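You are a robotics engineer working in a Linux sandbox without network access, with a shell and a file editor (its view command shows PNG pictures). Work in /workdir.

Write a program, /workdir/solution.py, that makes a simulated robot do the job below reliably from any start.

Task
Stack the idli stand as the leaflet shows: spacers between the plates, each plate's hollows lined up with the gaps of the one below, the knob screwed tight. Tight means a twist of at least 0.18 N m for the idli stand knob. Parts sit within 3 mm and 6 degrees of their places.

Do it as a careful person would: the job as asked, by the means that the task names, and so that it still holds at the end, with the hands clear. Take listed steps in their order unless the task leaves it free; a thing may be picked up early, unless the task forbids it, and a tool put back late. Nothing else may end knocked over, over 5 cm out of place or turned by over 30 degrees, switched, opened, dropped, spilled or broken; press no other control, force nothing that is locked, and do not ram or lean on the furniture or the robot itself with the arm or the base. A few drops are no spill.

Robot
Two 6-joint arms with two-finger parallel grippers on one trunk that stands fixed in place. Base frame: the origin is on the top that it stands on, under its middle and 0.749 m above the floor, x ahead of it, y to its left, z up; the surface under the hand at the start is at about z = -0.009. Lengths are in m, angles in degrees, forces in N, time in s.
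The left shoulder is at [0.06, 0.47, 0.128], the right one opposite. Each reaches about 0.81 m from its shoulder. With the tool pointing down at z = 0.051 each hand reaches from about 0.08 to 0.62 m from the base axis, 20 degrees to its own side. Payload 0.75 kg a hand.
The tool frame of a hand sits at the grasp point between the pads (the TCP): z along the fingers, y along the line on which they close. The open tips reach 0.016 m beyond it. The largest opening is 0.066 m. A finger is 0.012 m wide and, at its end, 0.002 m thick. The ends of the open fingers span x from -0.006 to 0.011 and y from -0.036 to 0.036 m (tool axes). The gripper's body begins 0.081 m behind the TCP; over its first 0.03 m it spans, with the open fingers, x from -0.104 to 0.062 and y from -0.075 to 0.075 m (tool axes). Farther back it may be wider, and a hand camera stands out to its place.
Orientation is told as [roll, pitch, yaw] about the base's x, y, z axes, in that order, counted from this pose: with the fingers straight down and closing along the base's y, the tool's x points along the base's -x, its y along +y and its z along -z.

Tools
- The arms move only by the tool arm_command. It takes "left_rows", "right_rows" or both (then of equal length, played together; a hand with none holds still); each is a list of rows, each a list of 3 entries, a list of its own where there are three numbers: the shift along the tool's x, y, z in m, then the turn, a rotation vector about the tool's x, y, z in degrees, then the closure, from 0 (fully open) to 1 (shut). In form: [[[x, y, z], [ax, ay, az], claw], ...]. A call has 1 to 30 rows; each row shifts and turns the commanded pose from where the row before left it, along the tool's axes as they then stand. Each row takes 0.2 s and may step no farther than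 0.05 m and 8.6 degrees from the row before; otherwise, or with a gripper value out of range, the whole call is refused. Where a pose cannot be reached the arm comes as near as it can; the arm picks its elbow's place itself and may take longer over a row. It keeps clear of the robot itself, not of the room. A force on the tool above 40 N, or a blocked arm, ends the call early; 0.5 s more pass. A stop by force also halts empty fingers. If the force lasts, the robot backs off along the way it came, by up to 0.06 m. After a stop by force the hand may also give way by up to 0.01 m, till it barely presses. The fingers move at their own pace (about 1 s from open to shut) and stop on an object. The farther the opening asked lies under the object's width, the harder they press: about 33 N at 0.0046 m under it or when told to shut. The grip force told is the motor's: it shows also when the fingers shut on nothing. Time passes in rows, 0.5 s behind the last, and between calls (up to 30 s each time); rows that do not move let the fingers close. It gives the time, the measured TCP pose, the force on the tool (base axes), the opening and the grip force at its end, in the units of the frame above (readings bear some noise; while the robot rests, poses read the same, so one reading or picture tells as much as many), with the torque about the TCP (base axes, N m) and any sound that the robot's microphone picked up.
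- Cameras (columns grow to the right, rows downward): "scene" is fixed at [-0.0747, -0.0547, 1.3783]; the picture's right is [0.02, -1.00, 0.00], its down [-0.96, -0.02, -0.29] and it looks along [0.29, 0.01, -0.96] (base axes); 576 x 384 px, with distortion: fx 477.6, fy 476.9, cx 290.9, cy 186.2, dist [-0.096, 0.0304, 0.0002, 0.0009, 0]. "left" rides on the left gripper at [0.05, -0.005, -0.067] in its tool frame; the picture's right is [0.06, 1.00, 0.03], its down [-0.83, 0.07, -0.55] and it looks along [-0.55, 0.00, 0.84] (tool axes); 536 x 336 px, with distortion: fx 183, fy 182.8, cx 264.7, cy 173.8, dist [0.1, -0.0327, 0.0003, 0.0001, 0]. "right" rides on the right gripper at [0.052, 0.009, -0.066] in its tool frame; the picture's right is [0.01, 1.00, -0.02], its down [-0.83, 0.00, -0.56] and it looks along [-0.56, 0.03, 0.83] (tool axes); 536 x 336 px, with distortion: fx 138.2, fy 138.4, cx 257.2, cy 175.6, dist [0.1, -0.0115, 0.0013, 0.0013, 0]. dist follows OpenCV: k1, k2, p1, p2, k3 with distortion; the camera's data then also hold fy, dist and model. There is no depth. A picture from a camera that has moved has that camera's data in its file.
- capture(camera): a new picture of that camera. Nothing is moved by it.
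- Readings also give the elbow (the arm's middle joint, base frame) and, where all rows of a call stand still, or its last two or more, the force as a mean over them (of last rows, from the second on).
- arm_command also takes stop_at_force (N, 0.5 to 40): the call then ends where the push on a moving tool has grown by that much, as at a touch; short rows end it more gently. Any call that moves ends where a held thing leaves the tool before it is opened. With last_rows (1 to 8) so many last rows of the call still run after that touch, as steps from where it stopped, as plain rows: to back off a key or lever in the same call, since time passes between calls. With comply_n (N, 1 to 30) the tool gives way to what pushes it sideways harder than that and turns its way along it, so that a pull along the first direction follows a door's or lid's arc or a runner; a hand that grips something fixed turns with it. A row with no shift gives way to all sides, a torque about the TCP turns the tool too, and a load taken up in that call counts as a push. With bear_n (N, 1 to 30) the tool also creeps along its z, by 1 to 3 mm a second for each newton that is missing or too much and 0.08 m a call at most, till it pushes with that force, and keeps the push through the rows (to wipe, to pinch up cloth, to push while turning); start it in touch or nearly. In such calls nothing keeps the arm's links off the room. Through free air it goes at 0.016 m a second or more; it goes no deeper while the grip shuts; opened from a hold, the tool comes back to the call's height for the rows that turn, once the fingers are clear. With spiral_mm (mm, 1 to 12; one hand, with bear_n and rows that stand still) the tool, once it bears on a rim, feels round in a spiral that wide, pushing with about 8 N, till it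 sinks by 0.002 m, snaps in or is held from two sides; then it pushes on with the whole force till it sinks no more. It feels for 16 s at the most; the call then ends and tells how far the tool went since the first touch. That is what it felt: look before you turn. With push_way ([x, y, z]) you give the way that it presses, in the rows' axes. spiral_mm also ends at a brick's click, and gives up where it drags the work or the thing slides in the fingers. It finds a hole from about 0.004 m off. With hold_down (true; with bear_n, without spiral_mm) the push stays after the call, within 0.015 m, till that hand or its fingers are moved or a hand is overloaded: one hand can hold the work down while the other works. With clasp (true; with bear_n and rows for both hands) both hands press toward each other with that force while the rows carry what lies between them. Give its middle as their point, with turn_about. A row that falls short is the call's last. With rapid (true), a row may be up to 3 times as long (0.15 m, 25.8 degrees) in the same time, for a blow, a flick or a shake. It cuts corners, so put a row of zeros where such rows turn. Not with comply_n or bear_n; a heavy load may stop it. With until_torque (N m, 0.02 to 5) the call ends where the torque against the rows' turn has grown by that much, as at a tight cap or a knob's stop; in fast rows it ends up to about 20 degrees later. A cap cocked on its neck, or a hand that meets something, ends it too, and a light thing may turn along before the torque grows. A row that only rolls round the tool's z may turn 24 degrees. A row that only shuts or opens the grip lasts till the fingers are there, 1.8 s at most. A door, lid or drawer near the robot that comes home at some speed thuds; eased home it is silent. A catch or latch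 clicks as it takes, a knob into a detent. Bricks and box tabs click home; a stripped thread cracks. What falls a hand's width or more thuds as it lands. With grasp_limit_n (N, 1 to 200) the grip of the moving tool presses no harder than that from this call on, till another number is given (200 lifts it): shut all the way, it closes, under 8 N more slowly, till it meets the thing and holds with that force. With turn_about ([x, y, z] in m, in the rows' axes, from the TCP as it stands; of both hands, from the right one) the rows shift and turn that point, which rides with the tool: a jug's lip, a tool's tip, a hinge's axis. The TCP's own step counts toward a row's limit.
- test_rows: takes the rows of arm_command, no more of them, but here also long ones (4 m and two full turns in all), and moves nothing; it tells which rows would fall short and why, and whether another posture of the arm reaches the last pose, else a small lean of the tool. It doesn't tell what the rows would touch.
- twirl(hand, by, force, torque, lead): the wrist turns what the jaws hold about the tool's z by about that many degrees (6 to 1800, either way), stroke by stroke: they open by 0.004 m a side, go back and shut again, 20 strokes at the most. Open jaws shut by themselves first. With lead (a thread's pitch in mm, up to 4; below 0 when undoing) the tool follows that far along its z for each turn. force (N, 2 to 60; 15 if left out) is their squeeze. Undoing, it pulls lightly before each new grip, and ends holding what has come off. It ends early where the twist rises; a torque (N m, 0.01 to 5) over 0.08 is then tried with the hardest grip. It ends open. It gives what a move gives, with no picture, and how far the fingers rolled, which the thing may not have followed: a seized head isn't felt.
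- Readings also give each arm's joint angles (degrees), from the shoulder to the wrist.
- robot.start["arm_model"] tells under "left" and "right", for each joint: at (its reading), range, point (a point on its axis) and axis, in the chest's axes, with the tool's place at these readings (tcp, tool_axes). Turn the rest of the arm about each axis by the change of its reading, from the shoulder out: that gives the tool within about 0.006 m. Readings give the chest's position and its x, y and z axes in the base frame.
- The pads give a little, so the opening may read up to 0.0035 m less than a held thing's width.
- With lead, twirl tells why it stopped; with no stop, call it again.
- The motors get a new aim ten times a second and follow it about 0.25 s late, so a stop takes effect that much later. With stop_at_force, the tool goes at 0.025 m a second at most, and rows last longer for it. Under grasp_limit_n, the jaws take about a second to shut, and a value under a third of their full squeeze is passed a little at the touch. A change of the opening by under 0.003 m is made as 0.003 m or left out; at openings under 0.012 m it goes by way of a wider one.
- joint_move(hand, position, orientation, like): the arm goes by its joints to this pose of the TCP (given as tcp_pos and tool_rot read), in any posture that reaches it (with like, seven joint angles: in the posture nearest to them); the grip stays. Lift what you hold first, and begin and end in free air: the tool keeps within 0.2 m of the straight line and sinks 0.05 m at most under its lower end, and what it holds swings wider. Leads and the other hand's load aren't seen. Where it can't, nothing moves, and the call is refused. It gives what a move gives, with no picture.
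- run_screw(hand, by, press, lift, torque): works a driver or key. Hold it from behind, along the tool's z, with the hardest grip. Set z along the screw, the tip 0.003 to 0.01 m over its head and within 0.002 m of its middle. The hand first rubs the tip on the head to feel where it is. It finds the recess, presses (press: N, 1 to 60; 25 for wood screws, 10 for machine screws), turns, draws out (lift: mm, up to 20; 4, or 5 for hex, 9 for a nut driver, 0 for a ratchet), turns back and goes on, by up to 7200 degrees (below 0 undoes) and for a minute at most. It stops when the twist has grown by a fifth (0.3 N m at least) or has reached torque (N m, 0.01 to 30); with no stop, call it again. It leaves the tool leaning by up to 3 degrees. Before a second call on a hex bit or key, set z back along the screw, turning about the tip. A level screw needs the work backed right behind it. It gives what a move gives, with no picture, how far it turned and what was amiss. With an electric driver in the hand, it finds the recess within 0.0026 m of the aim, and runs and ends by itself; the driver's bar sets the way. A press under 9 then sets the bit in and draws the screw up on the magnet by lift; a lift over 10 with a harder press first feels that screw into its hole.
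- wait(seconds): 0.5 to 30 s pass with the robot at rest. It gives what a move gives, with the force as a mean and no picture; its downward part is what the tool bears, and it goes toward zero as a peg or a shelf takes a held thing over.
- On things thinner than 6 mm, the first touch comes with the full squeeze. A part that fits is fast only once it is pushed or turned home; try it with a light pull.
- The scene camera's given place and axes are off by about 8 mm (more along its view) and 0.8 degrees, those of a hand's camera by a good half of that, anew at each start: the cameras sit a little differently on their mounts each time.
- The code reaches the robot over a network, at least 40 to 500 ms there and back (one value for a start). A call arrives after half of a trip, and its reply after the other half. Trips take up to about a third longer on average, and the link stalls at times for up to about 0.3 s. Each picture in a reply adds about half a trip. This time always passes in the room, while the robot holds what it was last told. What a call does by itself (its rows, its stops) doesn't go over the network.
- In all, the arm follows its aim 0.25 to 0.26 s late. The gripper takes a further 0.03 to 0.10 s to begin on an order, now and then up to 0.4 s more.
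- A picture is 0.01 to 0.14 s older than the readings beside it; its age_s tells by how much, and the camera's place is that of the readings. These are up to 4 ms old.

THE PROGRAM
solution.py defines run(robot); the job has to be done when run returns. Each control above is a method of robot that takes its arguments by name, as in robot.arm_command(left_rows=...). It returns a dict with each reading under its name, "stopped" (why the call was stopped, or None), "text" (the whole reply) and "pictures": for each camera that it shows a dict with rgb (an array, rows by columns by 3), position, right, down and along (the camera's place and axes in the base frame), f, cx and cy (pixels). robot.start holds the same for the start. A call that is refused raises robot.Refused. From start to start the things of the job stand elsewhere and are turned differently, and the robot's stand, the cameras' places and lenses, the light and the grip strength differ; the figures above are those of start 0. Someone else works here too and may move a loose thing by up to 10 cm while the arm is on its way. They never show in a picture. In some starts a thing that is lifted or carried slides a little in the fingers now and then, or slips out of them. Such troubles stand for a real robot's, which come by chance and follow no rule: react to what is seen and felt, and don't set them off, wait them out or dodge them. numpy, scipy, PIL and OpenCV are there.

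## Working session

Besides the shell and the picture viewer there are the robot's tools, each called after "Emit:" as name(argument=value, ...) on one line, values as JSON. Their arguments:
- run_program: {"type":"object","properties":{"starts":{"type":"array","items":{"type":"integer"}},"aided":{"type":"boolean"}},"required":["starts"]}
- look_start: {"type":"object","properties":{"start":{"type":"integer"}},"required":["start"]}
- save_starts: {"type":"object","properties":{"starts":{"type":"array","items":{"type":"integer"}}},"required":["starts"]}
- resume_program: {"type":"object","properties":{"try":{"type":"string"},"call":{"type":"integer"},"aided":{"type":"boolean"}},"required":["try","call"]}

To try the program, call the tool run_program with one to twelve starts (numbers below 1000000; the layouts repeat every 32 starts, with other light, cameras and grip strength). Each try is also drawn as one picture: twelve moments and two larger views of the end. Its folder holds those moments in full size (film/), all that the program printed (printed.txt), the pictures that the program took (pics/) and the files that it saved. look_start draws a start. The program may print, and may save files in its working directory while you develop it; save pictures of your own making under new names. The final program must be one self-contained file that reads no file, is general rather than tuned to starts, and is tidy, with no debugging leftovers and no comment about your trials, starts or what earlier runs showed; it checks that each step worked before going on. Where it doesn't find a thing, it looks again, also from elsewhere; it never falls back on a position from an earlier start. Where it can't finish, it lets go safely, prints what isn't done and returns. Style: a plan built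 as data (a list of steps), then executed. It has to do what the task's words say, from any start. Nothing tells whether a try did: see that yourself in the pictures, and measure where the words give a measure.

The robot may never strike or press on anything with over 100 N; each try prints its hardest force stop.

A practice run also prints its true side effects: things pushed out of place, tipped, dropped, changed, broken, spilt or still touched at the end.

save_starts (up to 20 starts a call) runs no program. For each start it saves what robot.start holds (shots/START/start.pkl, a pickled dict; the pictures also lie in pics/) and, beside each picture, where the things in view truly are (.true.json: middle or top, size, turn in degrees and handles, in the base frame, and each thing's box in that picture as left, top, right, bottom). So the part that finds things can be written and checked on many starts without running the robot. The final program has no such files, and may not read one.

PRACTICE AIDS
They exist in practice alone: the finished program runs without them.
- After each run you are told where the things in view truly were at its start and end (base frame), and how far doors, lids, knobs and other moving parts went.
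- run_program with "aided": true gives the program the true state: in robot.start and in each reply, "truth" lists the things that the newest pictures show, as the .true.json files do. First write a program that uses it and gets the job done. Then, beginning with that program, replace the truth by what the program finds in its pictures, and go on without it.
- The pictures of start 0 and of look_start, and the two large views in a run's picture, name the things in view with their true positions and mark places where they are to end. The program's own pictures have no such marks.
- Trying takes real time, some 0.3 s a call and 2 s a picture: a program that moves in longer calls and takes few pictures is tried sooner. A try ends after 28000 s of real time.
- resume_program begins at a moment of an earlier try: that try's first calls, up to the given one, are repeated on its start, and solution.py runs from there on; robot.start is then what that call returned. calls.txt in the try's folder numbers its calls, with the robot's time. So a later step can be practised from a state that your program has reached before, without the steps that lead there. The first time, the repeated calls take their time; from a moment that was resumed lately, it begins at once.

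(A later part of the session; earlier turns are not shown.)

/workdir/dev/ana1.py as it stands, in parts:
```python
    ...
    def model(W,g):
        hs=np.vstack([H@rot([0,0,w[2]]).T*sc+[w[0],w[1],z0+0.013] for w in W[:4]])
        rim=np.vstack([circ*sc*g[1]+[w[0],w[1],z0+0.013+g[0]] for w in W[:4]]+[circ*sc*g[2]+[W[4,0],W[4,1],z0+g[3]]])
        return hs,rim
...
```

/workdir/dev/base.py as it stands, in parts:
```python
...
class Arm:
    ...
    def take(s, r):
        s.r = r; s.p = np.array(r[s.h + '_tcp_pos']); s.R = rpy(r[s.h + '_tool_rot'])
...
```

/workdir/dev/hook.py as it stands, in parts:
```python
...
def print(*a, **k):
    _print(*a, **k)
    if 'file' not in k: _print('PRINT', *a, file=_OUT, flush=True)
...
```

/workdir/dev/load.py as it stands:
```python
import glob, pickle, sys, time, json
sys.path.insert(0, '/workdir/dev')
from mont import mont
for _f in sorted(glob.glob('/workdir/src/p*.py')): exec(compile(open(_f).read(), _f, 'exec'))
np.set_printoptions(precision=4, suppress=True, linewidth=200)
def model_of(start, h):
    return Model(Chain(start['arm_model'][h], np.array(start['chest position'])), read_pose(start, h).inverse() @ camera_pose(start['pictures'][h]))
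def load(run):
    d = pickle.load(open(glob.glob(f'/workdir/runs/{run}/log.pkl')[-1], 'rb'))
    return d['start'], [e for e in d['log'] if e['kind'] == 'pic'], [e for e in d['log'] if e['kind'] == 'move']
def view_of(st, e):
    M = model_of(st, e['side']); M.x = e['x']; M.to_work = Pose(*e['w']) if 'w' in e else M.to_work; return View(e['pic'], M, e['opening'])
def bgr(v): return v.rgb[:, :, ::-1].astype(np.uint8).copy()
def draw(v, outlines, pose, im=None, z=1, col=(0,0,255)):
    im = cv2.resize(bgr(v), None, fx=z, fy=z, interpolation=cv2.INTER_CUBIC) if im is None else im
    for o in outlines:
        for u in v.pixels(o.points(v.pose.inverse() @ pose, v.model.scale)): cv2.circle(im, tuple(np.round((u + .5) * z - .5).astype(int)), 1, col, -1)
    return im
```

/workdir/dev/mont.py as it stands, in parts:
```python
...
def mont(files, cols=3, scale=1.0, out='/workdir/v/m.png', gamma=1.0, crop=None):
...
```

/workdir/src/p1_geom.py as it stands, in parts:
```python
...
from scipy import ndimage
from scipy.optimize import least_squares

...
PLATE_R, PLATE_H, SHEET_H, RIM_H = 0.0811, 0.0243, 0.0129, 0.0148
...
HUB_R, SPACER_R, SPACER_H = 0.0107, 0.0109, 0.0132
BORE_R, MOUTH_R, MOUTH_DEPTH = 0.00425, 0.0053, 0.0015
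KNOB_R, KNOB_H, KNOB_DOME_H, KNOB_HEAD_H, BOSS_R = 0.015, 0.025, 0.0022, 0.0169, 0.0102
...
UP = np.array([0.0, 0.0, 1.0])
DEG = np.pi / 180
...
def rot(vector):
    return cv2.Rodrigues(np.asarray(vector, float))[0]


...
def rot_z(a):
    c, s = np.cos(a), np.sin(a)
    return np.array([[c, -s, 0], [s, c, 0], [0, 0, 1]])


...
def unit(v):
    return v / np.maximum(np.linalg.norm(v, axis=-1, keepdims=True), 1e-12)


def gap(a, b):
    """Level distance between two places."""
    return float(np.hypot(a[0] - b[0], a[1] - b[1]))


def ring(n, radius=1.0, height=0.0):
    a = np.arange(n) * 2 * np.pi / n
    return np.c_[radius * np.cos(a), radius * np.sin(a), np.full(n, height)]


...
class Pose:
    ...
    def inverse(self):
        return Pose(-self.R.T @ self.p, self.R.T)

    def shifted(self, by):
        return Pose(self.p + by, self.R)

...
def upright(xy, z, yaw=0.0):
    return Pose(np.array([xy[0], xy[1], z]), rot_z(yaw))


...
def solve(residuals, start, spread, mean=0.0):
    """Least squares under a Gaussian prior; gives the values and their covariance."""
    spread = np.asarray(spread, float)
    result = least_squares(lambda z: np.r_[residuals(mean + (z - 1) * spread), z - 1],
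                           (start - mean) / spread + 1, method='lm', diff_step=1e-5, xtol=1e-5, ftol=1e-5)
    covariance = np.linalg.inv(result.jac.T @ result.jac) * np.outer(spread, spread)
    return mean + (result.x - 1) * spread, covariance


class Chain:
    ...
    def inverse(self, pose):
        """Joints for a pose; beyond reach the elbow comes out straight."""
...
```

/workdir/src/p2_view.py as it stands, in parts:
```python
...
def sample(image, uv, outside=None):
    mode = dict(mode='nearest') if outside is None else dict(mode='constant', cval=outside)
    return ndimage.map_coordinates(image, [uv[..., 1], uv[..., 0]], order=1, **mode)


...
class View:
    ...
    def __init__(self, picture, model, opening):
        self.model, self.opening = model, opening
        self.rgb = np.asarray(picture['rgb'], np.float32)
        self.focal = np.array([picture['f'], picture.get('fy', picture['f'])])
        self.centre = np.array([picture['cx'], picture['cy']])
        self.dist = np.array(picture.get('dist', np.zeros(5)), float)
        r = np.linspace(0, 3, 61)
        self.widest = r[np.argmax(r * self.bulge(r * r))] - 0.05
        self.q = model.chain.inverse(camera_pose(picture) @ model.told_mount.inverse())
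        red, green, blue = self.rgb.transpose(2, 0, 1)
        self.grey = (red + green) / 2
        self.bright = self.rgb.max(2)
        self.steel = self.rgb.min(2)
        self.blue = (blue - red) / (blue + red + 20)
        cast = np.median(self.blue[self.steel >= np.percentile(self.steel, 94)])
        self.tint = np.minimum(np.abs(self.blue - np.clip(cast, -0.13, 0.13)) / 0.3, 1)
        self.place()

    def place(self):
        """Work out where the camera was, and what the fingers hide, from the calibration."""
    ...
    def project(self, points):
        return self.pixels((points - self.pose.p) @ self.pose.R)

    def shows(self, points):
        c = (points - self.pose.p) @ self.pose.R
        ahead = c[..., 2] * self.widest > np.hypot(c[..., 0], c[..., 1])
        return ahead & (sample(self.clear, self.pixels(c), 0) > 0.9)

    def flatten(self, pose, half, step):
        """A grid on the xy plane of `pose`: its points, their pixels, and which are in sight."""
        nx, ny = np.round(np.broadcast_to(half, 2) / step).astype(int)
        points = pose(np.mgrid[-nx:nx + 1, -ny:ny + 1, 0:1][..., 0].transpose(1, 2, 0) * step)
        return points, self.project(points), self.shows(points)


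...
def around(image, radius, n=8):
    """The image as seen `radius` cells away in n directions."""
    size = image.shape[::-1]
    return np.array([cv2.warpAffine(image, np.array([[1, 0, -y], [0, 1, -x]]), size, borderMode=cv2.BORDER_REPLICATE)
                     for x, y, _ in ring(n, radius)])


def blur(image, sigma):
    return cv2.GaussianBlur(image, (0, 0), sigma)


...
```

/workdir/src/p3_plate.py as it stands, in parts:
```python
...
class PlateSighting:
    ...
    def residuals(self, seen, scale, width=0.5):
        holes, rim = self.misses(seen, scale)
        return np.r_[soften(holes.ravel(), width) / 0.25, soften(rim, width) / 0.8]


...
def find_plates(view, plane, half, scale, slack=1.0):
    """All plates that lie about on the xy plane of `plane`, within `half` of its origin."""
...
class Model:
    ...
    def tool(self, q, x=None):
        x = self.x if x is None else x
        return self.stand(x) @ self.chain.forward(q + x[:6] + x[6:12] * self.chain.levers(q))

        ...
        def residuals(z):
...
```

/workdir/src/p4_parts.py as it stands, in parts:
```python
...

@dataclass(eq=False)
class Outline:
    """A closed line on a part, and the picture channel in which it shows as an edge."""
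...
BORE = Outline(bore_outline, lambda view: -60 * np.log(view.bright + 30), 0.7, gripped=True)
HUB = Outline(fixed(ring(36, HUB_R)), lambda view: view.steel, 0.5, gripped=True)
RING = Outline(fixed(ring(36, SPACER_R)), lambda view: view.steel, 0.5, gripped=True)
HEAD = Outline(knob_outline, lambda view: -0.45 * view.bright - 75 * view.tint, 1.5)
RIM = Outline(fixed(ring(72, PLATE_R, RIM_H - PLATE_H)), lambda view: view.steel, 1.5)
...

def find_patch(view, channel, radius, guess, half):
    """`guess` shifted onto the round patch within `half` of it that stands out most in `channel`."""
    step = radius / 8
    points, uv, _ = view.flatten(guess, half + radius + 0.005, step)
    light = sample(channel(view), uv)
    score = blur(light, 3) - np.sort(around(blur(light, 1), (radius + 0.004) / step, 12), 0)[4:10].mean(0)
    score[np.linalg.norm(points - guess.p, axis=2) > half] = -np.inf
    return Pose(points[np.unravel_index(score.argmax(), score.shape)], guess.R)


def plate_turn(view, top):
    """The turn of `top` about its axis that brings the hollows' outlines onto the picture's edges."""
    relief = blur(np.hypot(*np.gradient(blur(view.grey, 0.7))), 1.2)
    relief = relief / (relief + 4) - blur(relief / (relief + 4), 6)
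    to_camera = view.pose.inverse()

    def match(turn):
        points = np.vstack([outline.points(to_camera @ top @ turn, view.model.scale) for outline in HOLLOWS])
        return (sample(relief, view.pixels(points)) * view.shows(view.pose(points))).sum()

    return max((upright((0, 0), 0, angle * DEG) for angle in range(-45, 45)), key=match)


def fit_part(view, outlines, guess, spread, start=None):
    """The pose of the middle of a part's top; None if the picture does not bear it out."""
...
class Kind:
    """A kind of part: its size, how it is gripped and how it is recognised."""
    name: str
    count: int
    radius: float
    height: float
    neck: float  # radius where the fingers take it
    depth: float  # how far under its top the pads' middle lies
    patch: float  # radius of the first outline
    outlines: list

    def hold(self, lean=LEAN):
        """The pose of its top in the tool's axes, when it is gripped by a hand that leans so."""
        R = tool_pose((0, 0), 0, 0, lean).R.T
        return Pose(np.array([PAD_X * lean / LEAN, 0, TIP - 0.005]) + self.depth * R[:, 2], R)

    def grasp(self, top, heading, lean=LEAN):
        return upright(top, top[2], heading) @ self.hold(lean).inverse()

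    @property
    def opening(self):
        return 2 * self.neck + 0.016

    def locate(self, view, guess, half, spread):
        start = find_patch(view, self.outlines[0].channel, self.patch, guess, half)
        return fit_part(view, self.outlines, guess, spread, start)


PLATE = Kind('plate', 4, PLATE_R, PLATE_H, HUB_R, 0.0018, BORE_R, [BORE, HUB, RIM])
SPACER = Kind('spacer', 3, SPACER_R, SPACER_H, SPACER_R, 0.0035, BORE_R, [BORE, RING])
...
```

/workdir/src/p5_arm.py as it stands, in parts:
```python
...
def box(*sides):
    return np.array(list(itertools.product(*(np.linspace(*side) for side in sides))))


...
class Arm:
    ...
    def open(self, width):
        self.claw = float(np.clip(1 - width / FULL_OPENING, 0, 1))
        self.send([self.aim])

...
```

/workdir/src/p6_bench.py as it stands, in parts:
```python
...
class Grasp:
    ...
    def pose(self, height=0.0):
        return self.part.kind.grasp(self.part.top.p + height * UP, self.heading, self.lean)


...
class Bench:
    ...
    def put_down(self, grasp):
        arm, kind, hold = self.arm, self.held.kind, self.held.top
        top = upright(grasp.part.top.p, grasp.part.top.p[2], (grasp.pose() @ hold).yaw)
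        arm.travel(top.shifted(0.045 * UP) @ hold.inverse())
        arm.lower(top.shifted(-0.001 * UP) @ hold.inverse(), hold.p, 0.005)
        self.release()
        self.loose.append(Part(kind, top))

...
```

View /workdir/v/m.png

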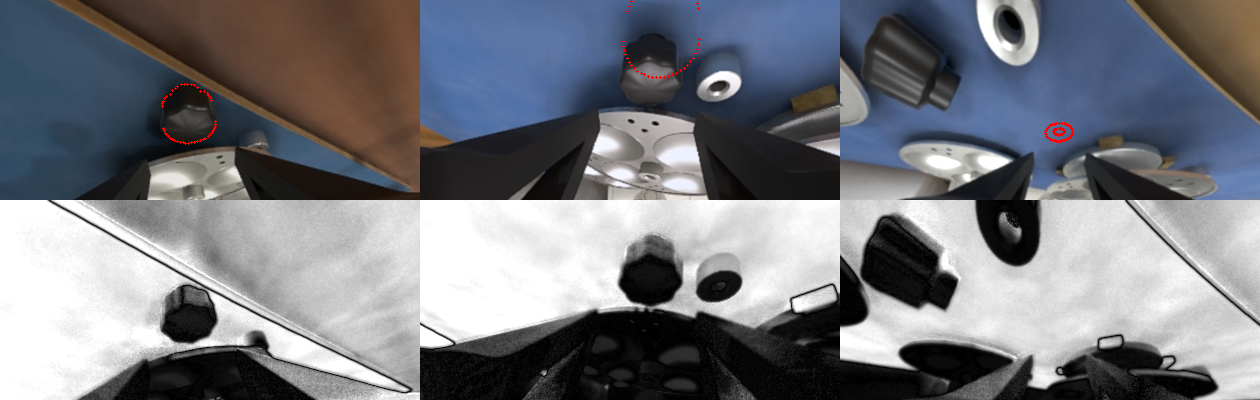

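```bash
cd /workdir
python - <<'E'
p='/workdir/src/p4_parts.py'; s=open(p).read()
a=s.index("def find_patch("); b=s.index("def plate_turn")
s=s[:a]+'''def creases(cylinders, eye):
    """Points on those edges of stacked cylinders (radius, top, bottom) that show from `eye`, and the edges' directions."""
    points, directions = [], []
    for radius, top, bottom in cylinders:
        points += [ring(24, radius, top), ring(24, radius, bottom)]
        directions += [np.cross(UP, ring(24))] * 2
        for side in (-1, 1) if gap(eye, (0, 0)) > 4 * radius else ():
            angle = np.arctan2(eye[1], eye[0]) + side * np.arccos(radius / gap(eye, (0, 0)))
            points.append(radius * rot_z(angle)[:, 0] + np.linspace(top, bottom, 7)[1:-1, None] * UP)
            directions.append(np.tile(UP, (5, 1)))
    points, directions, (radii, tops, bottoms) = np.vstack(points), np.vstack(directions), cylinders.T
    rays = points[:, None] + unit(eye - points)[:, None] * np.geomspace(0.001, 0.03, 12)[:, None]
    depth = np.minimum(radii - np.linalg.norm(rays[..., :2], axis=2, keepdims=True),
                       np.minimum(tops - rays[..., 2:], rays[..., 2:] - bottoms))
    shown = depth.max((1, 2)) < 0.0002
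    return points[shown], directions[shown]


def match_shape(views, kind, tops, shifts):
    """The best of these poses, each shifted in all these ways, by how well the part's edges lie on the pictures'."""
    scores = np.zeros((len(tops), len(shifts)))
    for view in views:
        down, right = np.gradient(blur(np.log(view.rgb + 30), 0.8), axis=(0, 1))
        grain = ((right + 1j * down) ** 2).sum(2) / ((right ** 2 + down ** 2).sum(2) + CC ** 2)
        grain = np.pad(ndimage.gaussian_filter(grain, 1) * view.clear, 300)
        for score, top in zip(scores, tops):
            points, directions = creases(np.array(kind.cylinders) * view.model.scale, top.inverse()(view.pose.p))
            uv, middle = view.project(top(points)), top(points.mean(0))
            along = unit(view.project(top(points + 1e-4 * directions)) - uv) @ [1, -1j]
            moved = view.project(middle + shifts) - view.project(middle)
            cells = (np.rint(uv + moved[:, None]).astype(int) + 300) @ [1, grain.shape[1]]
            score -= (grain.take(cells, mode='clip') @ along ** 2).real / len(uv) / len(views)
    k, shift = np.unravel_index(scores.argmax(), scores.shape)
    return tops[k].shifted(shifts[shift]), scores.max()


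def grid(half, step, heights=(0,)):
    level = np.arange(-half, half + step / 2, step)
    return np.array(list(itertools.product(level, level, heights)))


def find_fallen(views, kind, ground):
    """The pose of a small part that lies, on any of its faces, about this place on the ground, and how well it shows."""
    tops = []
    for tilt, turns in ((0, 1), (15, 6), (90, 24), (180, 1)):
        rest = kind.height / 2 * abs(np.cos(tilt * DEG)) + kind.radius * np.sin(tilt * DEG)
        for turn in np.arange(turns) * 2 * np.pi / turns:
            R = rot(tilt * DEG * rot_z(turn)[:, 0])
            tops.append(Pose(ground + (rest * UP + kind.height / 2 * R[:, 2]) * views[0].model.scale, R))
    top, _ = match_shape(views, kind, tops, grid(0.018, 0.0012, np.arange(-0.014, 0.005, 0.002)))
    return match_shape(views, kind, [top], grid(0.002, 0.0005, np.arange(-0.003, 0.0031, 0.001)))


'''.replace('CC','EDGE_C')+s[b:]
s=s.replace("    patch: float  # radius of the first outline\n    outlines: list\n","    outlines: list\n    cylinders: list  # radius, top and bottom of each, counted from its top\n")
s=s.replace("        start = find_patch(view, self.outlines[0].channel, self.patch, guess, half)\n","        start, _ = match_shape([view], self, [guess], grid(half, 0.0007))\n")
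a=s.index("PLATE = Kind("); b=s.index("@dataclass(eq=False)\nclass Part")
s=s[:a]+'''PLATE = Kind('plate', 4, PLATE_R, PLATE_H, HUB_R, 0.0018, [BORE, HUB, RIM],
             [(HUB_R, 0, SHEET_H - PLATE_H), (MOUTH_R, 0, SHEET_H - PLATE_H)])
SPACER = Kind('spacer', 3, SPACER_R, SPACER_H, SPACER_R, 0.0035, [BORE, RING],
              [(SPACER_R, 0, -SPACER_H), (MOUTH_R, 0, -SPACER_H)])
KNOB = Kind('knob', 1, KNOB_R, KNOB_H, KNOB_R, 0.008, [HEAD],
            [(KNOB_R, -KNOB_DOME_H, -KNOB_HEAD_H), (BOSS_R, 0.001 - KNOB_HEAD_H, -KNOB_H)])
EDGE_C = 0.06


'''+s[b:]
open(p,'w').write(s)
E
cat > dev/loc.py <<'E'
exec(open('/workdir/dev/load.py').read())
import re,collections
cases=[]; num=lambda s:np.array([float(x) for x in s.split()])/1000
for d in sorted(glob.glob('/workdir/runs/02[2-5]_*')):
    L=[l for l in open(d+'/trace.txt') if not l.startswith('      m')]; st,P,Mv=load(d.split('/')[-1])
    for i,l in enumerate(L[:-3]):
        if l.startswith('> pick') and '[pic' in L[i+1] and not any('TROUBLE' in x for x in L[i:i+5]):
            kind={'plate':PLATE,'spacer':SPACER,'knob':KNOB}[re.search(r'(\w+)<',l).group(1)]
            k=int(L[i+1].split()[1]); cases.append((d[-11:],k,kind,view_of(st,P[k]),num(re.search(r'<\[(.*?)\]',L[i+2]).group(1))))
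for run,k in (('028_start33',53),('028_start43',59),('025_start74',87)):
    st,P,M=load(run); v=view_of(st,P[k]); cases.append((run,k,KNOB,v,(v.tool@KNOB.hold()).p))
rng=np.random.default_rng(0)
for EDGE_C in map(float,sys.argv[1:]):
    R=collections.defaultdict(list); t=time.time()
    for d,k,kind,v,ref in cases:
        for _ in range(3):
            G=upright(ref[:2]+rng.uniform(-.011,.011,2),kind.height*v.model.scale)
            s,sc=match_shape([v],kind,[G],grid(0.024,0.0007)); f=fit_part(v,kind.outlines,G,[.01,.01,.0015,.006,.006,.05],s)
            R[kind.name].append((gap(s.p,ref)*1000,sc,99 if f is None else gap(f.p,ref)*1000))
            if R[kind.name][-1][2]>4: print(d,k,kind.name,np.round(R[kind.name][-1],2))
    for n,r in R.items(): r=np.array(r); print(EDGE_C,n,len(r),'coarse',np.percentile(r[:,0],[50,90,100]).round(1),'score',np.percentile(r[:,1],[0,50]).round(2),'fit',np.percentile(r[:,2],[50,90,100]).round(1))
E
python dev/loc.py 0.04 0.08 | tail -30
```

```text
Traceback (most recent call last):
  File "/workdir/dev/loc.py", line 18, in <module>
    s,sc=match_shape([v],kind,[G],grid(0.024,0.0007)); f=fit_part(v,kind.outlines,G,[.01,.01,.0015,.006,.006,.05],s)
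                                                         ~~~~~~~~^^^^^^^^^^^^^^^^^^^^^^^^^^^^^^^^^^^^^^^^^^^^^^^^^^^
  File "/workdir/src/p4_parts.py", line 133, in fit_part
    pose, shares = fit_outlines(view, outlines, guess, spread, start)
                   ~~~~~~~~~~~~^^^^^^^^^^^^^^^^^^^^^^^^^^^^^^^^^^^^^^
  File "/workdir/src/p4_parts.py", line 60, in fit_outlines
    x, _ = solve(lambda x: soften(np.concatenate(misses(x)), reach / 2), x, spread)
           ~~~~~^^^^^^^^^^^^^^^^^^^^^^^^^^^^^^^^^^^^^^^^^^^^^^^^^^^^^^^^^^^^^^^^^^^
  File "/workdir/src/p1_geom.py", line 133, in solve
    covariance = np.linalg.inv(result.jac.T @ result.jac) * np.outer(spread, spread)
                 ~~~~~~~~~~~~~^^^^^^^^^^^^^^^^^^^^^^^^^^^
numpy.linalg.LinAlgError: Singular matrix
```

```bash
cd /workdir && python - <<'E'
p='/workdir/src/p1_geom.py'; s=open(p).read()
a=s.index("    spread = np.asarray(spread, float)\n"); b=s.index("    covariance = np.linalg.inv(result.jac")
s=s[:a]+'''    def errors(z):
        return np.r_[residuals(mean + (z - 1) * spread), z - 1]

    result = least_squares(errors, (start - mean) / spread + 1, lambda z: approx_fprime(z, errors, 1e-5),
                           method='lm', xtol=1e-5, ftol=1e-5)
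'''+s[b:]
s=s.replace("import least_squares","import approx_fprime, least_squares")
open(p,'w').write(s)
E
time python dev/loc.py 0.04 0.08 | tail -30
```

```text
022_start50 99 knob [16.26  0.45 99.  ]
025_start74 32 plate [ 4.15  0.33 99.  ]
0.04 plate 216 coarse [0.9 1.7 4.1] score [0.33 0.54] fit [ 0.1  0.2 99. ]
0.04 spacer 117 coarse [1.  2.2 4.6] score [0.35 0.62] fit [0.1 0.1 0.2]
0.04 knob 36 coarse [ 2.4  5.6 16.3] score [0.33 0.56] fit [ 1.8  2.9 99. ]
025_start69 79 plate [ 3.63  0.22 99.  ]
0.08 plate 216 coarse [0.9 1.7 3.6] score [0.22 0.45] fit [ 0.1  0.2 99. ]
0.08 spacer 117 coarse [1.  2.3 3.8] score [0.26 0.53] fit [0.1 0.1 0.3]
0.08 knob 36 coarse [2.1 4.  6. ] score [0.25 0.44] fit [1.6 2.7 3.2]
real	1m16.840s
user	2m14.307s
sys	0m0.715s
```

```bash
cd /workdir && sed -i 's/(MOUTH_R, 0, /(BORE_R, 0, /' src/p4_parts.py && OMP_NUM_THREADS=1 python dev/loc.py 0.08 0.12 | tail -30 &
cd /workdir && sleep 1; cat > dev/fal.py <<'E'
exec(open('/workdir/dev/load.py').read())
EDGE_C=float(sys.argv[1]); ims=[]; rng=np.random.default_rng(1)
for d in sorted(glob.glob('/workdir/runs/0[23]*/cases.pkl')):
    st,P,M=load(d.split('/')[-2])
    for c in pickle.load(open(d,'rb')):
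        if c['kind']=='plate' or c['c'][2]<-0.1: continue
        kind={'spacer':SPACER,'knob':KNOB}[c['kind']]; V=[view_of(st,e) for e in P[c['marks'][2]:c['marks'][3]]]
        if not V: print('no views',c['c']); continue
        g=np.r_[c['c'][:2]+rng.uniform(-.006,.006,2), c['c'][2]-0.007 if c['c'][2]>0.03 else 0]; t=time.time()
        top,s=find_fallen(V,kind,g); mid=top([0,0,-kind.height/2])
        others=[find_fallen(V,kind,g+o)[1] for o in ring(4,0.05)]; wrong=find_fallen(V,KNOB if kind is SPACER else SPACER,g)[1]
        print(d[-21:-10],c['kind'],len(V),(c['c']*1000).round(),c['tilt'],'-> err',((mid-c['c'])*1000).round(1),'tilt %.0f score %.2f'%(top.tilt/DEG,s),'elsewhere',np.round(others,2),'other kind %.2f'%wrong)
        for v in V:
            im=cv2.resize(bgr(v),None,fx=2,fy=2,interpolation=cv2.INTER_CUBIC)
            for u in v.project(top(creases(np.array(kind.cylinders)*v.model.scale,top.inverse()(v.pose.p))[0])): im[tuple(np.clip((u[::-1]*2+1).astype(int),0,670))]=(0,0,255)
            u=(v.project(mid)*2).astype(int); ims.append(cv2.copyMakeBorder(im,70,70,70,70,cv2.BORDER_CONSTANT)[u[1]:u[1]+140,u[0]:u[0]+140])
mont(ims,9,1,gamma=0.7)
E
OMP_NUM_THREADS=1 python dev/fal.py 0.08; wait
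```

```text
027_start32 knob 3 [ -48. -184.   17.] 90 -> err [-1.5 -1.1 -3.9] tilt 15 score 0.41 elsewhere [0.1  0.35 0.07 0.16] other kind 0.29
027_start32 spacer 3 [-159.  151.    0.] 90 -> err [ 1.3 -0.1 -0.1] tilt 90 score 0.28 elsewhere [0.21 0.02 0.01 0.03] other kind 0.16
028_start33 knob 3 [-243.   74.    1.] 180 -> err [ 0.1 -0.7  0.5] tilt 180 score 0.45 elsewhere [0.06 0.04 0.14 0.08] other kind 0.52
028_start35 spacer 3 [-167.  147.   -4.] 0 -> err [-1.6 -0.6 -0.4] tilt 180 score 0.71 elsewhere [0.18 0.   0.02 0.02] other kind 0.29
028_start35 spacer 3 [-5. 44. 50.] 0 -> err [-0.6 -3.1 -2.9] tilt 15 score 0.40 elsewhere [0.25 0.36 0.14 0.29] other kind 0.21
028_start35 knob 3 [-145. -162.    5.] 90 -> err [ 0.6 -1.2 -3.7] tilt 0 score 0.41 elsewhere [0.15 0.12 0.03 0.09] other kind 0.34
028_start43 spacer 3 [-76.  66.   7.] 180 -> err [ 1.5 -0.1 -0.7] tilt 15 score 0.57 elsewhere [0.18 0.06 0.1  0.09] other kind 0.37
028_start44 spacer 3 [-56. 158.   7.] 180 -> err [-0.5  0.2  0.8] tilt 15 score 0.71 elsewhere [0.08 0.08 0.23 0.6 ] other kind 0.41
028_start44 spacer 3 [-87.  58.  11.] 90 -> err [-2.   1.   2.3] tilt 90 score 0.38 elsewhere [0.24 0.39 0.18 0.37] other kind 0.28
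028_start47 spacer 3 [ -6. -32.  87.] 0 -> err [ 1.7  3.9 -5. ] tilt 15 score 0.64 elsewhere [0.2  0.26 0.33 0.38] other kind 0.35
025_start70 55 spacer [ 3.24  0.29 99.  ]
025_start74 32 plate [ 3.17  0.23 99.  ]
0.08 plate 216 coarse [1.3 2.  3.2] score [0.23 0.48] fit [ 0.1  0.2 99. ]
0.08 spacer 117 coarse [0.7 1.6 3.2] score [0.29 0.54] fit [ 0.1  0.1 99. ]
0.08 knob 36 coarse [2.1 4.8 5.7] score [0.27 0.44] fit [1.5 2.7 3.2]
025_start70 55 spacer [ 3.36  0.25 99.  ]
0.12 plate 216 coarse [1.3 2.  2.7] score [0.22 0.42] fit [0.1 0.2 0.4]
0.12 spacer 117 coarse [0.7 1.6 3.4] score [0.25 0.48] fit [ 0.1  0.1 99. ]
0.12 knob 36 coarse [1.9 4.  5.3] score [0.21 0.35] fit [1.6 2.7 3.2]
```

View /workdir/v/m.png

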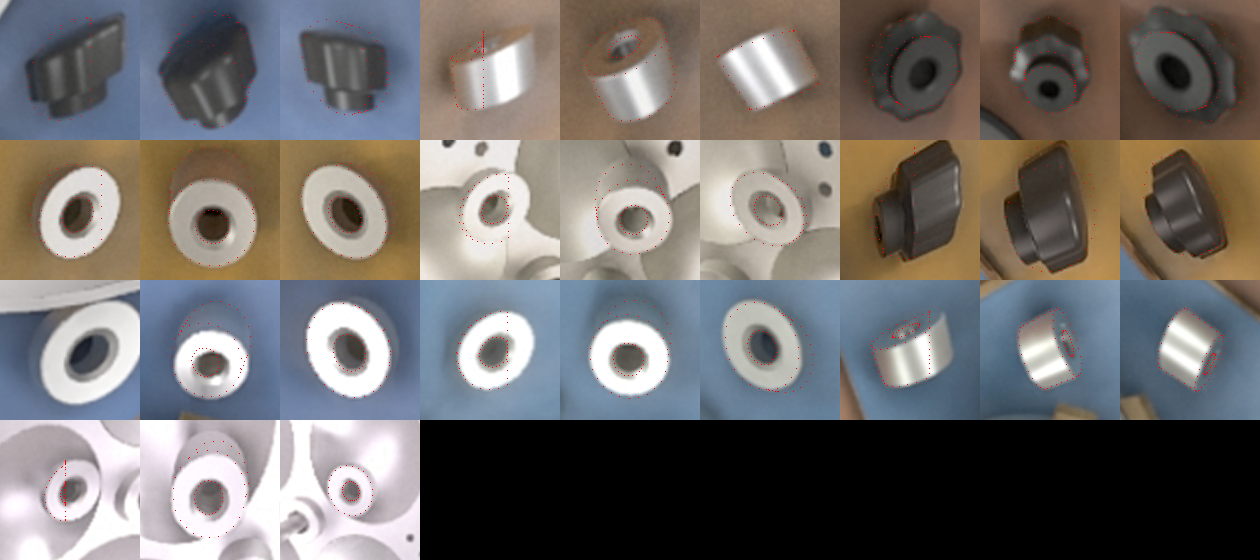

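```bash
cd /workdir && cat > dev/kn4.py <<'E'
exec(open('/workdir/dev/load.py').read())
ims=[]
for d in ('027_start32','028_start35'):
    st,P,M=load(d)
    for c in pickle.load(open(f'/workdir/runs/{d}/cases.pkl','rb')):
        if c['kind']!='knob': continue
        V=[view_of(st,e) for e in P[c['marks'][2]:c['marks'][3]]]; print(V[0].model.scale,[t['size'] for t in st['truth'] if 'knob' in t['name']])
        tops=[]
        for turn in np.arange(0,360,5)*DEG:
            R=rot(np.pi/2*rot_z(turn)[:,0]); tops.append(Pose(c['c']+KNOB_H/2*R[:,2],R))
        top,s=match_shape(V,KNOB,tops,grid(0.005,0.0005,np.arange(-.004,.0041,.001))); print(s)
        mid=top([0,0,-KNOB_H/2]); z=top.R[:,2]
        for v in V:
            e=unit(v.pose.p-mid); print('  off broadside %.0f'%(np.arcsin(e@z)/DEG)); y=unit(np.cross(z,e))
            pts,uv,_=v.flatten(Pose(mid,np.c_[-z,y,np.cross(-z,y)]),0.022*v.model.scale,0.0002*v.model.scale)
            im=np.stack([sample(ch,uv) for ch in v.rgb.transpose(2,0,1)[::-1]],-1); im=(255*(im/255)**0.6).astype(np.uint8)
            im[10::25,10::25]=(0,255,255); im[110,110]=(0,0,255); ims.append(im)
mont(ims,3,2)
E
python dev/kn4.py
```

```text
1.0035619043806088 [[0.033, 0.033, 0.025]]
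0.5379945747549844
  off broadside 11
  off broadside 26
  off broadside 7
0.9908081343576933 [[0.032, 0.032, 0.025]]
0.5281827578681916
  off broadside -15
  off broadside 11
  off broadside 18
```

View /workdir/v/m.png

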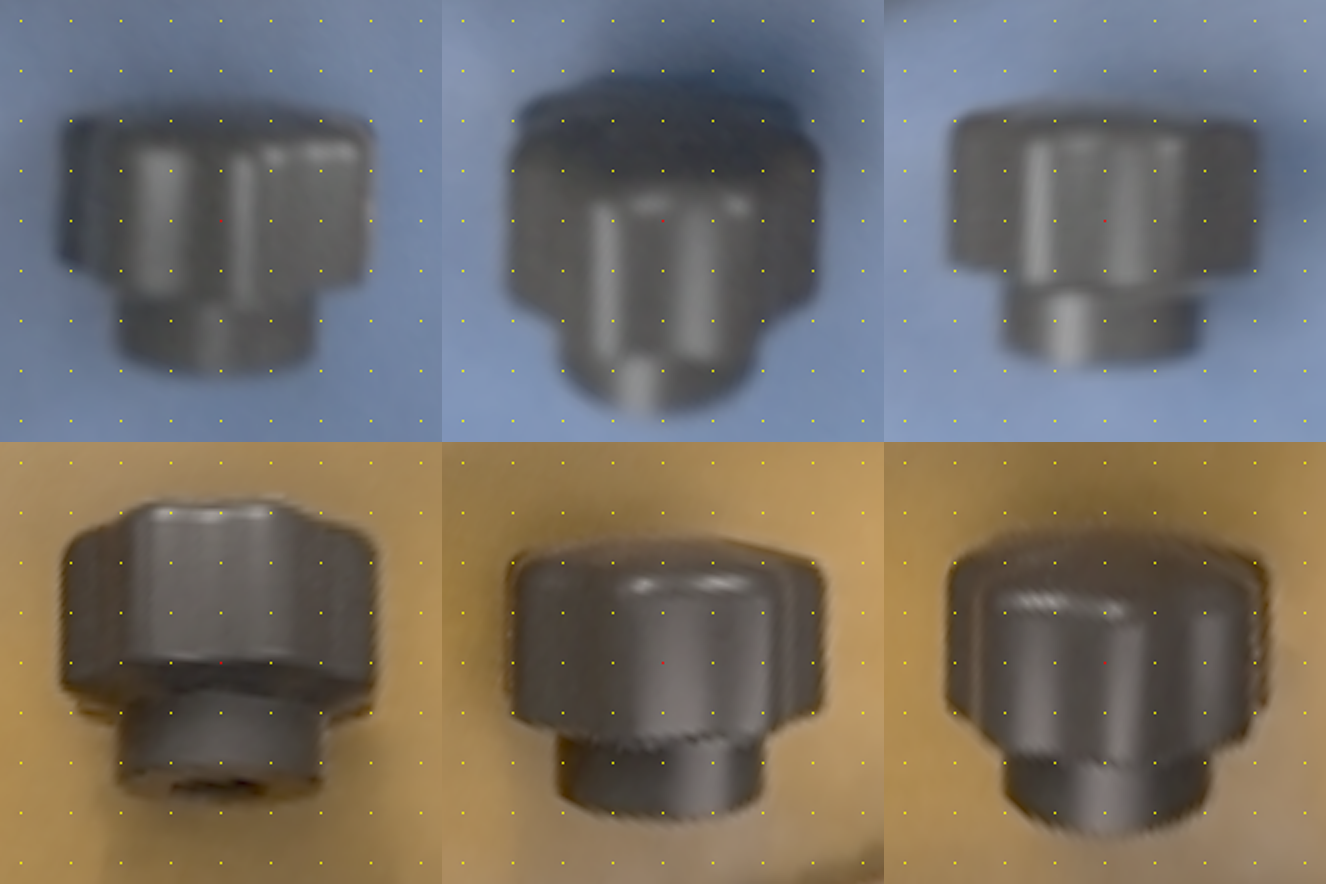

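```bash
cd /workdir && python - <<'E'
p='/workdir/src/p4_parts.py'; s=open(p).read()
a=s.index("def match_shape("); b=s.index("def plate_turn")
s=s[:a]+'''def match_shape(views, kind, top, shifts):
    """How well at best the part's edges lie on the pictures' when `top` is shifted in these ways, and that pose."""
    score = 0
    for view in views:
        points, directions = creases(np.array(kind.cylinders) * view.model.scale, top.inverse()(view.pose.p))
        uv, middle = view.project(top(points)), top(points.mean(0))
        along = unit(view.project(top(points + 1e-4 * directions)) - uv) @ [1, -1j]
        cells = np.rint(uv + (view.project(middle + shifts) - view.project(middle))[:, None]).astype(int)
        grain = view.grain.flat[np.ravel_multi_index((cells[..., 1], cells[..., 0]), view.grain.shape, 'clip')]
        score = score - (grain @ along ** 2).real / len(uv) / len(views)
    return score.max(), top.shifted(shifts[score.argmax()])


def find_fallen(views, kind, ground):
    """How well a small part shows that lies on any of its faces about this place on the ground, and its pose."""
    wide, close = box((-0.016, 0.016, 23), (-0.016, 0.016, 23), (-0.014, 0.004, 7)), box(*[(-0.003, 0.003, 11)] * 3)
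    found = []
    for tilt, turns in ((0, 1), (90 * DEG, 40), (180 * DEG, 1)):
        rest = kind.height / 2 * abs(np.cos(tilt)) + kind.radius * np.sin(tilt)
        for R in (rot(tilt * axis) for axis in ring(turns)):
            top = Pose(ground + (rest * UP + kind.height / 2 * R[:, 2]) * views[0].model.scale, R)
            found.append(match_shape(views, kind, match_shape(views, kind, top, wide)[1], close))
    return max(found, key=lambda match: match[0])


def find_bore(view, guess, half):
    """`guess` shifted onto the round dark patch within `half` of it that stands out most."""
    step = BORE_R / 8
    points, uv, _ = view.flatten(guess, half + BORE_R + 0.005, step)
    dark = sample(BORE.channel(view), uv)
    score = blur(dark, 3) - np.sort(around(blur(dark, 1), (BORE_R + 0.004) / step, 12), 0)[4:10].mean(0)
    score[np.linalg.norm(points - guess.p, axis=2) > half] = -np.inf
    return Pose(points[np.unravel_index(score.argmax(), score.shape)], guess.R)


'''+s[b:]
s=s.replace("        start, _ = match_shape([view], self, [guess], grid(half, 0.0007))\n",'''        if BORE in self.outlines:
            start = find_bore(view, guess, half)
        else:
            _, start = match_shape([view], self, guess, box((-half, half, 51), (-half, half, 51), (0, 0, 1)))
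''')
s=s.replace('''[BORE, HUB, RIM],
             [(HUB_R, 0, SHEET_H - PLATE_H), (BORE_R, 0, SHEET_H - PLATE_H)])''','[BORE, HUB, RIM], [])').replace("EDGE_C = 0.06\n","")
open(p,'w').write(s)
p='/workdir/src/p2_view.py'; s=open(p).read()
s=s.replace('''        self.place()

    def place''','''        down, right = np.gradient(blur(np.log(self.rgb + 30), 0.8), axis=(0, 1))
        # Edges as complex numbers of twice their normal's angle, and of size 1 where they are clear.
        self.grain = ndimage.gaussian_filter(((right + 1j * down) ** 2).sum(2) / ((right ** 2 + down ** 2).sum(2) + EDGE_C ** 2), 1)
        self.place()

    def place''')
open(p,'w').write(s)
p='/workdir/src/p4_parts.py'; s=open(p).read()
s=s.replace("view.grain.flat[","(view.grain * view.clear).flat[")
open(p,'w').write(s)
p='/workdir/dev/fal.py'; s=open(p).read()
s=s.replace("top,s=find","s,top=find").replace("g+o)[1]","g+o)[0]").replace(",g)[1]",",g)[0]")
open(p,'w').write(s)
E
export OMP_NUM_THREADS=1; python dev/fal.py 0.04 > /tmp/a & time python dev/fal.py 0.08; wait; cat /tmp/a
```

```text
027_start32 knob 3 [ -48. -184.   17.] 90 -> err [-0.7 -1.9  0.3] tilt 90 score 0.46 elsewhere [0.11 0.33 0.1  0.18] other kind 0.34
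027_start32 spacer 3 [-159.  151.    0.] 90 -> err [ 1.5 -0.2 -0.7] tilt 90 score 0.37 elsewhere [0.21 0.02 0.03 0.04] other kind 0.17
028_start33 knob 3 [-243.   74.    1.] 180 -> err [ 0.1 -0.7  1.1] tilt 180 score 0.44 elsewhere [0.06 0.05 0.12 0.09] other kind 0.53
028_start35 spacer 3 [-167.  147.   -4.] 0 -> err [-1.3 -0.5 -0.5] tilt 0 score 0.70 elsewhere [0.17 0.03 0.05 0.04] other kind 0.26
028_start35 spacer 3 [-5. 44. 50.] 0 -> err [-0.9 -0.5 -1.9] tilt 0 score 0.40 elsewhere [0.28 0.38 0.26 0.29] other kind 0.23
028_start35 knob 3 [-145. -162.    5.] 90 -> err [ 1.7 -1.  -0.5] tilt 90 score 0.47 elsewhere [0.15 0.09 0.05 0.12] other kind 0.34
028_start43 spacer 3 [-76.  66.   7.] 180 -> err [ 0.3 -0.9  0. ] tilt 180 score 0.59 elsewhere [0.16 0.07 0.16 0.11] other kind 0.37
028_start44 spacer 3 [-56. 158.   7.] 180 -> err [-1.8  0.9 -0.6] tilt 180 score 0.70 elsewhere [0.05 0.08 0.23 0.65] other kind 0.41
028_start44 spacer 3 [-87.  58.  11.] 90 -> err [-1.7  0.9  1.9] tilt 90 score 0.36 elsewhere [0.27 0.39 0.16 0.36] other kind 0.27
028_start47 spacer 3 [ -6. -32.  87.] 0 -> err [ 1.7  3.2 -8.5] tilt 0 score 0.57 elsewhere [0.31 0.26 0.3  0.38] other kind 0.36
027_start32 knob 3 [ -48. -184.   17.] 90 -> err [-0.7 -1.9  0.3] tilt 90 score 0.56 elsewhere [0.12 0.42 0.14 0.21] other kind 0.42
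027_start32 spacer 3 [-159.  151.    0.] 90 -> err [ 1.3 -0.4 -0.1] tilt 90 score 0.44 elsewhere [0.26 0.03 0.06 0.09] other kind 0.23
028_start33 knob 3 [-243.   74.    1.] 180 -> err [ 0.1 -0.7  1.1] tilt 180 score 0.57 elsewhere [0.09 0.08 0.17 0.11] other kind 0.63
028_start35 spacer 3 [-167.  147.   -4.] 0 -> err [-1.3 -0.5 -1.1] tilt 0 score 0.79 elsewhere [0.23 0.04 0.07 0.08] other kind 0.39
028_start35 spacer 3 [-5. 44. 50.] 0 -> err [-0.9 -0.5 -1.9] tilt 0 score 0.46 elsewhere [0.34 0.41 0.33 0.35] other kind 0.31
028_start35 knob 3 [-145. -162.    5.] 90 -> err [ 1.1 -1.   0.1] tilt 90 score 0.54 elsewhere [0.18 0.14 0.07 0.18] other kind 0.43
028_start43 spacer 3 [-76.  66.   7.] 180 -> err [ 0.3 -0.9  0. ] tilt 180 score 0.66 elsewhere [0.19 0.09 0.21 0.15] other kind 0.47
028_start44 spacer 3 [-56. 158.   7.] 180 -> err [-1.8  0.9 -0.6] tilt 180 score 0.78 elsewhere [0.08 0.11 0.29 0.73] other kind 0.55
028_start44 spacer 3 [-87.  58.  11.] 90 -> err [-1.7  0.9  3.1] tilt 90 score 0.44 elsewhere [0.34 0.45 0.24 0.42] other kind 0.39
028_start47 spacer 3 [ -6. -32.  87.] 0 -> err [ 2.3  3.8 -9.1] tilt 0 score 0.66 elsewhere [0.38 0.39 0.33 0.41] other kind 0.43
real	1m6.897s
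user	2m10.725s
sys	0m1.462s
```

```bash
cd /workdir && sed -i 's/EDGE_C \*\* 2/0.0025/' src/p2_view.py
cat > dev/tp.py <<'E'
exec(open('/workdir/dev/load.py').read())
def leaning(view):
    scale=view.model.scale; found=[]
    planes=[upright(view.tool.p,z) for z in (SHEET_H,0.035)]
    for plane in planes: found+=find_plates(view,plane,0.25,scale,10)
    return found
flat=[]
for d in sorted(glob.glob('/workdir/runs/0[23]*/cases.pkl'))[int(sys.argv[1])::2]:
    st,P,M=load(d.split('/')[-2])
    for c in pickle.load(open(d,'rb')):
        if c['kind']!='plate': continue
        V=[view_of(st,e) for e in P[c['marks'][0]:c['marks'][2]]]; o=[]
        for i,v in enumerate(V):
            for k,s in enumerate(leaning(v)):
                t=min((t for t in c['all'] if t[0]=='plate'),key=lambda t:gap(t[1],s.pose.p)); e=(s.pose.p-t[1])*1000
                if gap(s.pose.p,c['rod'])<0.03: continue
                if np.linalg.norm(e)>25: o.append('%d:FALSE'%i)
                elif np.allclose(t[1],c['c']): o.append('%d:%.0f/%+.0f/%.0f'%(i,np.hypot(*e[:2]),e[2],s.pose.tilt/DEG))
                elif t[2]==0: flat.append((e[2],s.pose.tilt/DEG))
        print(d[-12:-10],(c['c']*1000).round(),c['tilt'],'n',c['marks'][1]-c['marks'][0],len(V),' '.join(dict.fromkeys(o)))
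print('flat',np.percentile(np.abs(flat),[50,90,100],axis=0).T.round(1).tolist())
E
export OMP_NUM_THREADS=1; python dev/tp.py 0 > /tmp/a & time python dev/tp.py 1; wait; cat /tmp/a
```

```text
33 [ -18. -139.   25.] 8 n 8 11 0:1/+0/8 1:1/+0/8 1:3/+6/3 2:1/+0/8 3:1/-1/8 3:2/+6/1 4:1/+0/8 5:1/-1/7 6:FALSE 7:FALSE 8:1/+0/8 9:2/+0/8 9:2/+6/3 10:1/-1/8
33 [ -6. 155.  21.] 9 n 8 11 2:1/+0/9 2:1/+9/13 3:2/-9/4 3:0/+1/8 4:1/-0/8 5:1/-0/9 5:FALSE 8:1/-0/9 8:1/+0/8 9:1/+1/8 9:FALSE 10:1/-0/9
44 [66. 83. 35.] 24 n 8 11 6:2/+2/24 7:FALSE
44 [ -15. -175.   24.] 16 n 8 11 1:4/+8/10 2:1/+1/16 3:2/+0/16 8:2/+1/16 9:9/-1/9 9:2/+1/16 10:2/+0/16 10:0/+13/16
flat [[0.7, 14.4, 19.2], [0.3, 10.4, 14.3]]
32 [ 102. -157.   12.] 180 n 8 11 0:2/+0/0 0:FALSE 2:3/+1/0 2:6/+20/11 4:3/+0/0 5:3/+0/1 5:2/+9/9 6:3/-1/1 8:3/+1/1 9:2/-1/0
32 [  -6. -137.   42.] 31 n 8 11 2:8/-23/21 3:5/-18/20 4:2/+0/32
35 [ -28. -152.   18.] 6 n 8 11 0:1/+6/7 1:13/-6/3 1:2/+1/7 2:2/+0/6 2:11/+13/5 3:2/+0/7 4:2/-0/6 5:2/-0/7 5:FALSE 6:FALSE 8:2/-1/6 8:FALSE 9:2/-0/7 9:FALSE 10:2/-1/7 10:FALSE
35 [ 73. 128.  22.] 14 n 8 11 2:2/-8/11 3:FALSE 3:7/+8/3 4:1/-0/14 5:6/+10/5 5:1/+1/14 5:FALSE 6:1/+1/14 6:FALSE 8:1/-0/15 8:3/+7/7 8:FALSE 9:1/-0/14 10:1/-0/14
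43 [  22. -140.   30.] 9 n 8 11 0:0/+1/9 1:3/-10/0 1:1/+1/9 2:1/+1/9 3:1/-2/9 6:FALSE 8:1/+1/9 9:7/-14/2 9:1/+1/9 10:2/-0/9
47 [ 50. -82.  60.] 49 n 8 11 2:FALSE 3:FALSE
47 [ -41. -231.   21.] 12 n 8 11 1:2/+0/12 3:3/-0/12 3:2/+12/13 3:FALSE 5:3/+0/12 5:10/+16/14
flat [[1.0, 13.0, 22.9], [0.4, 8.9, 14.9]]
real	0m12.134s
user	0m11.730s
sys	0m0.283s
```

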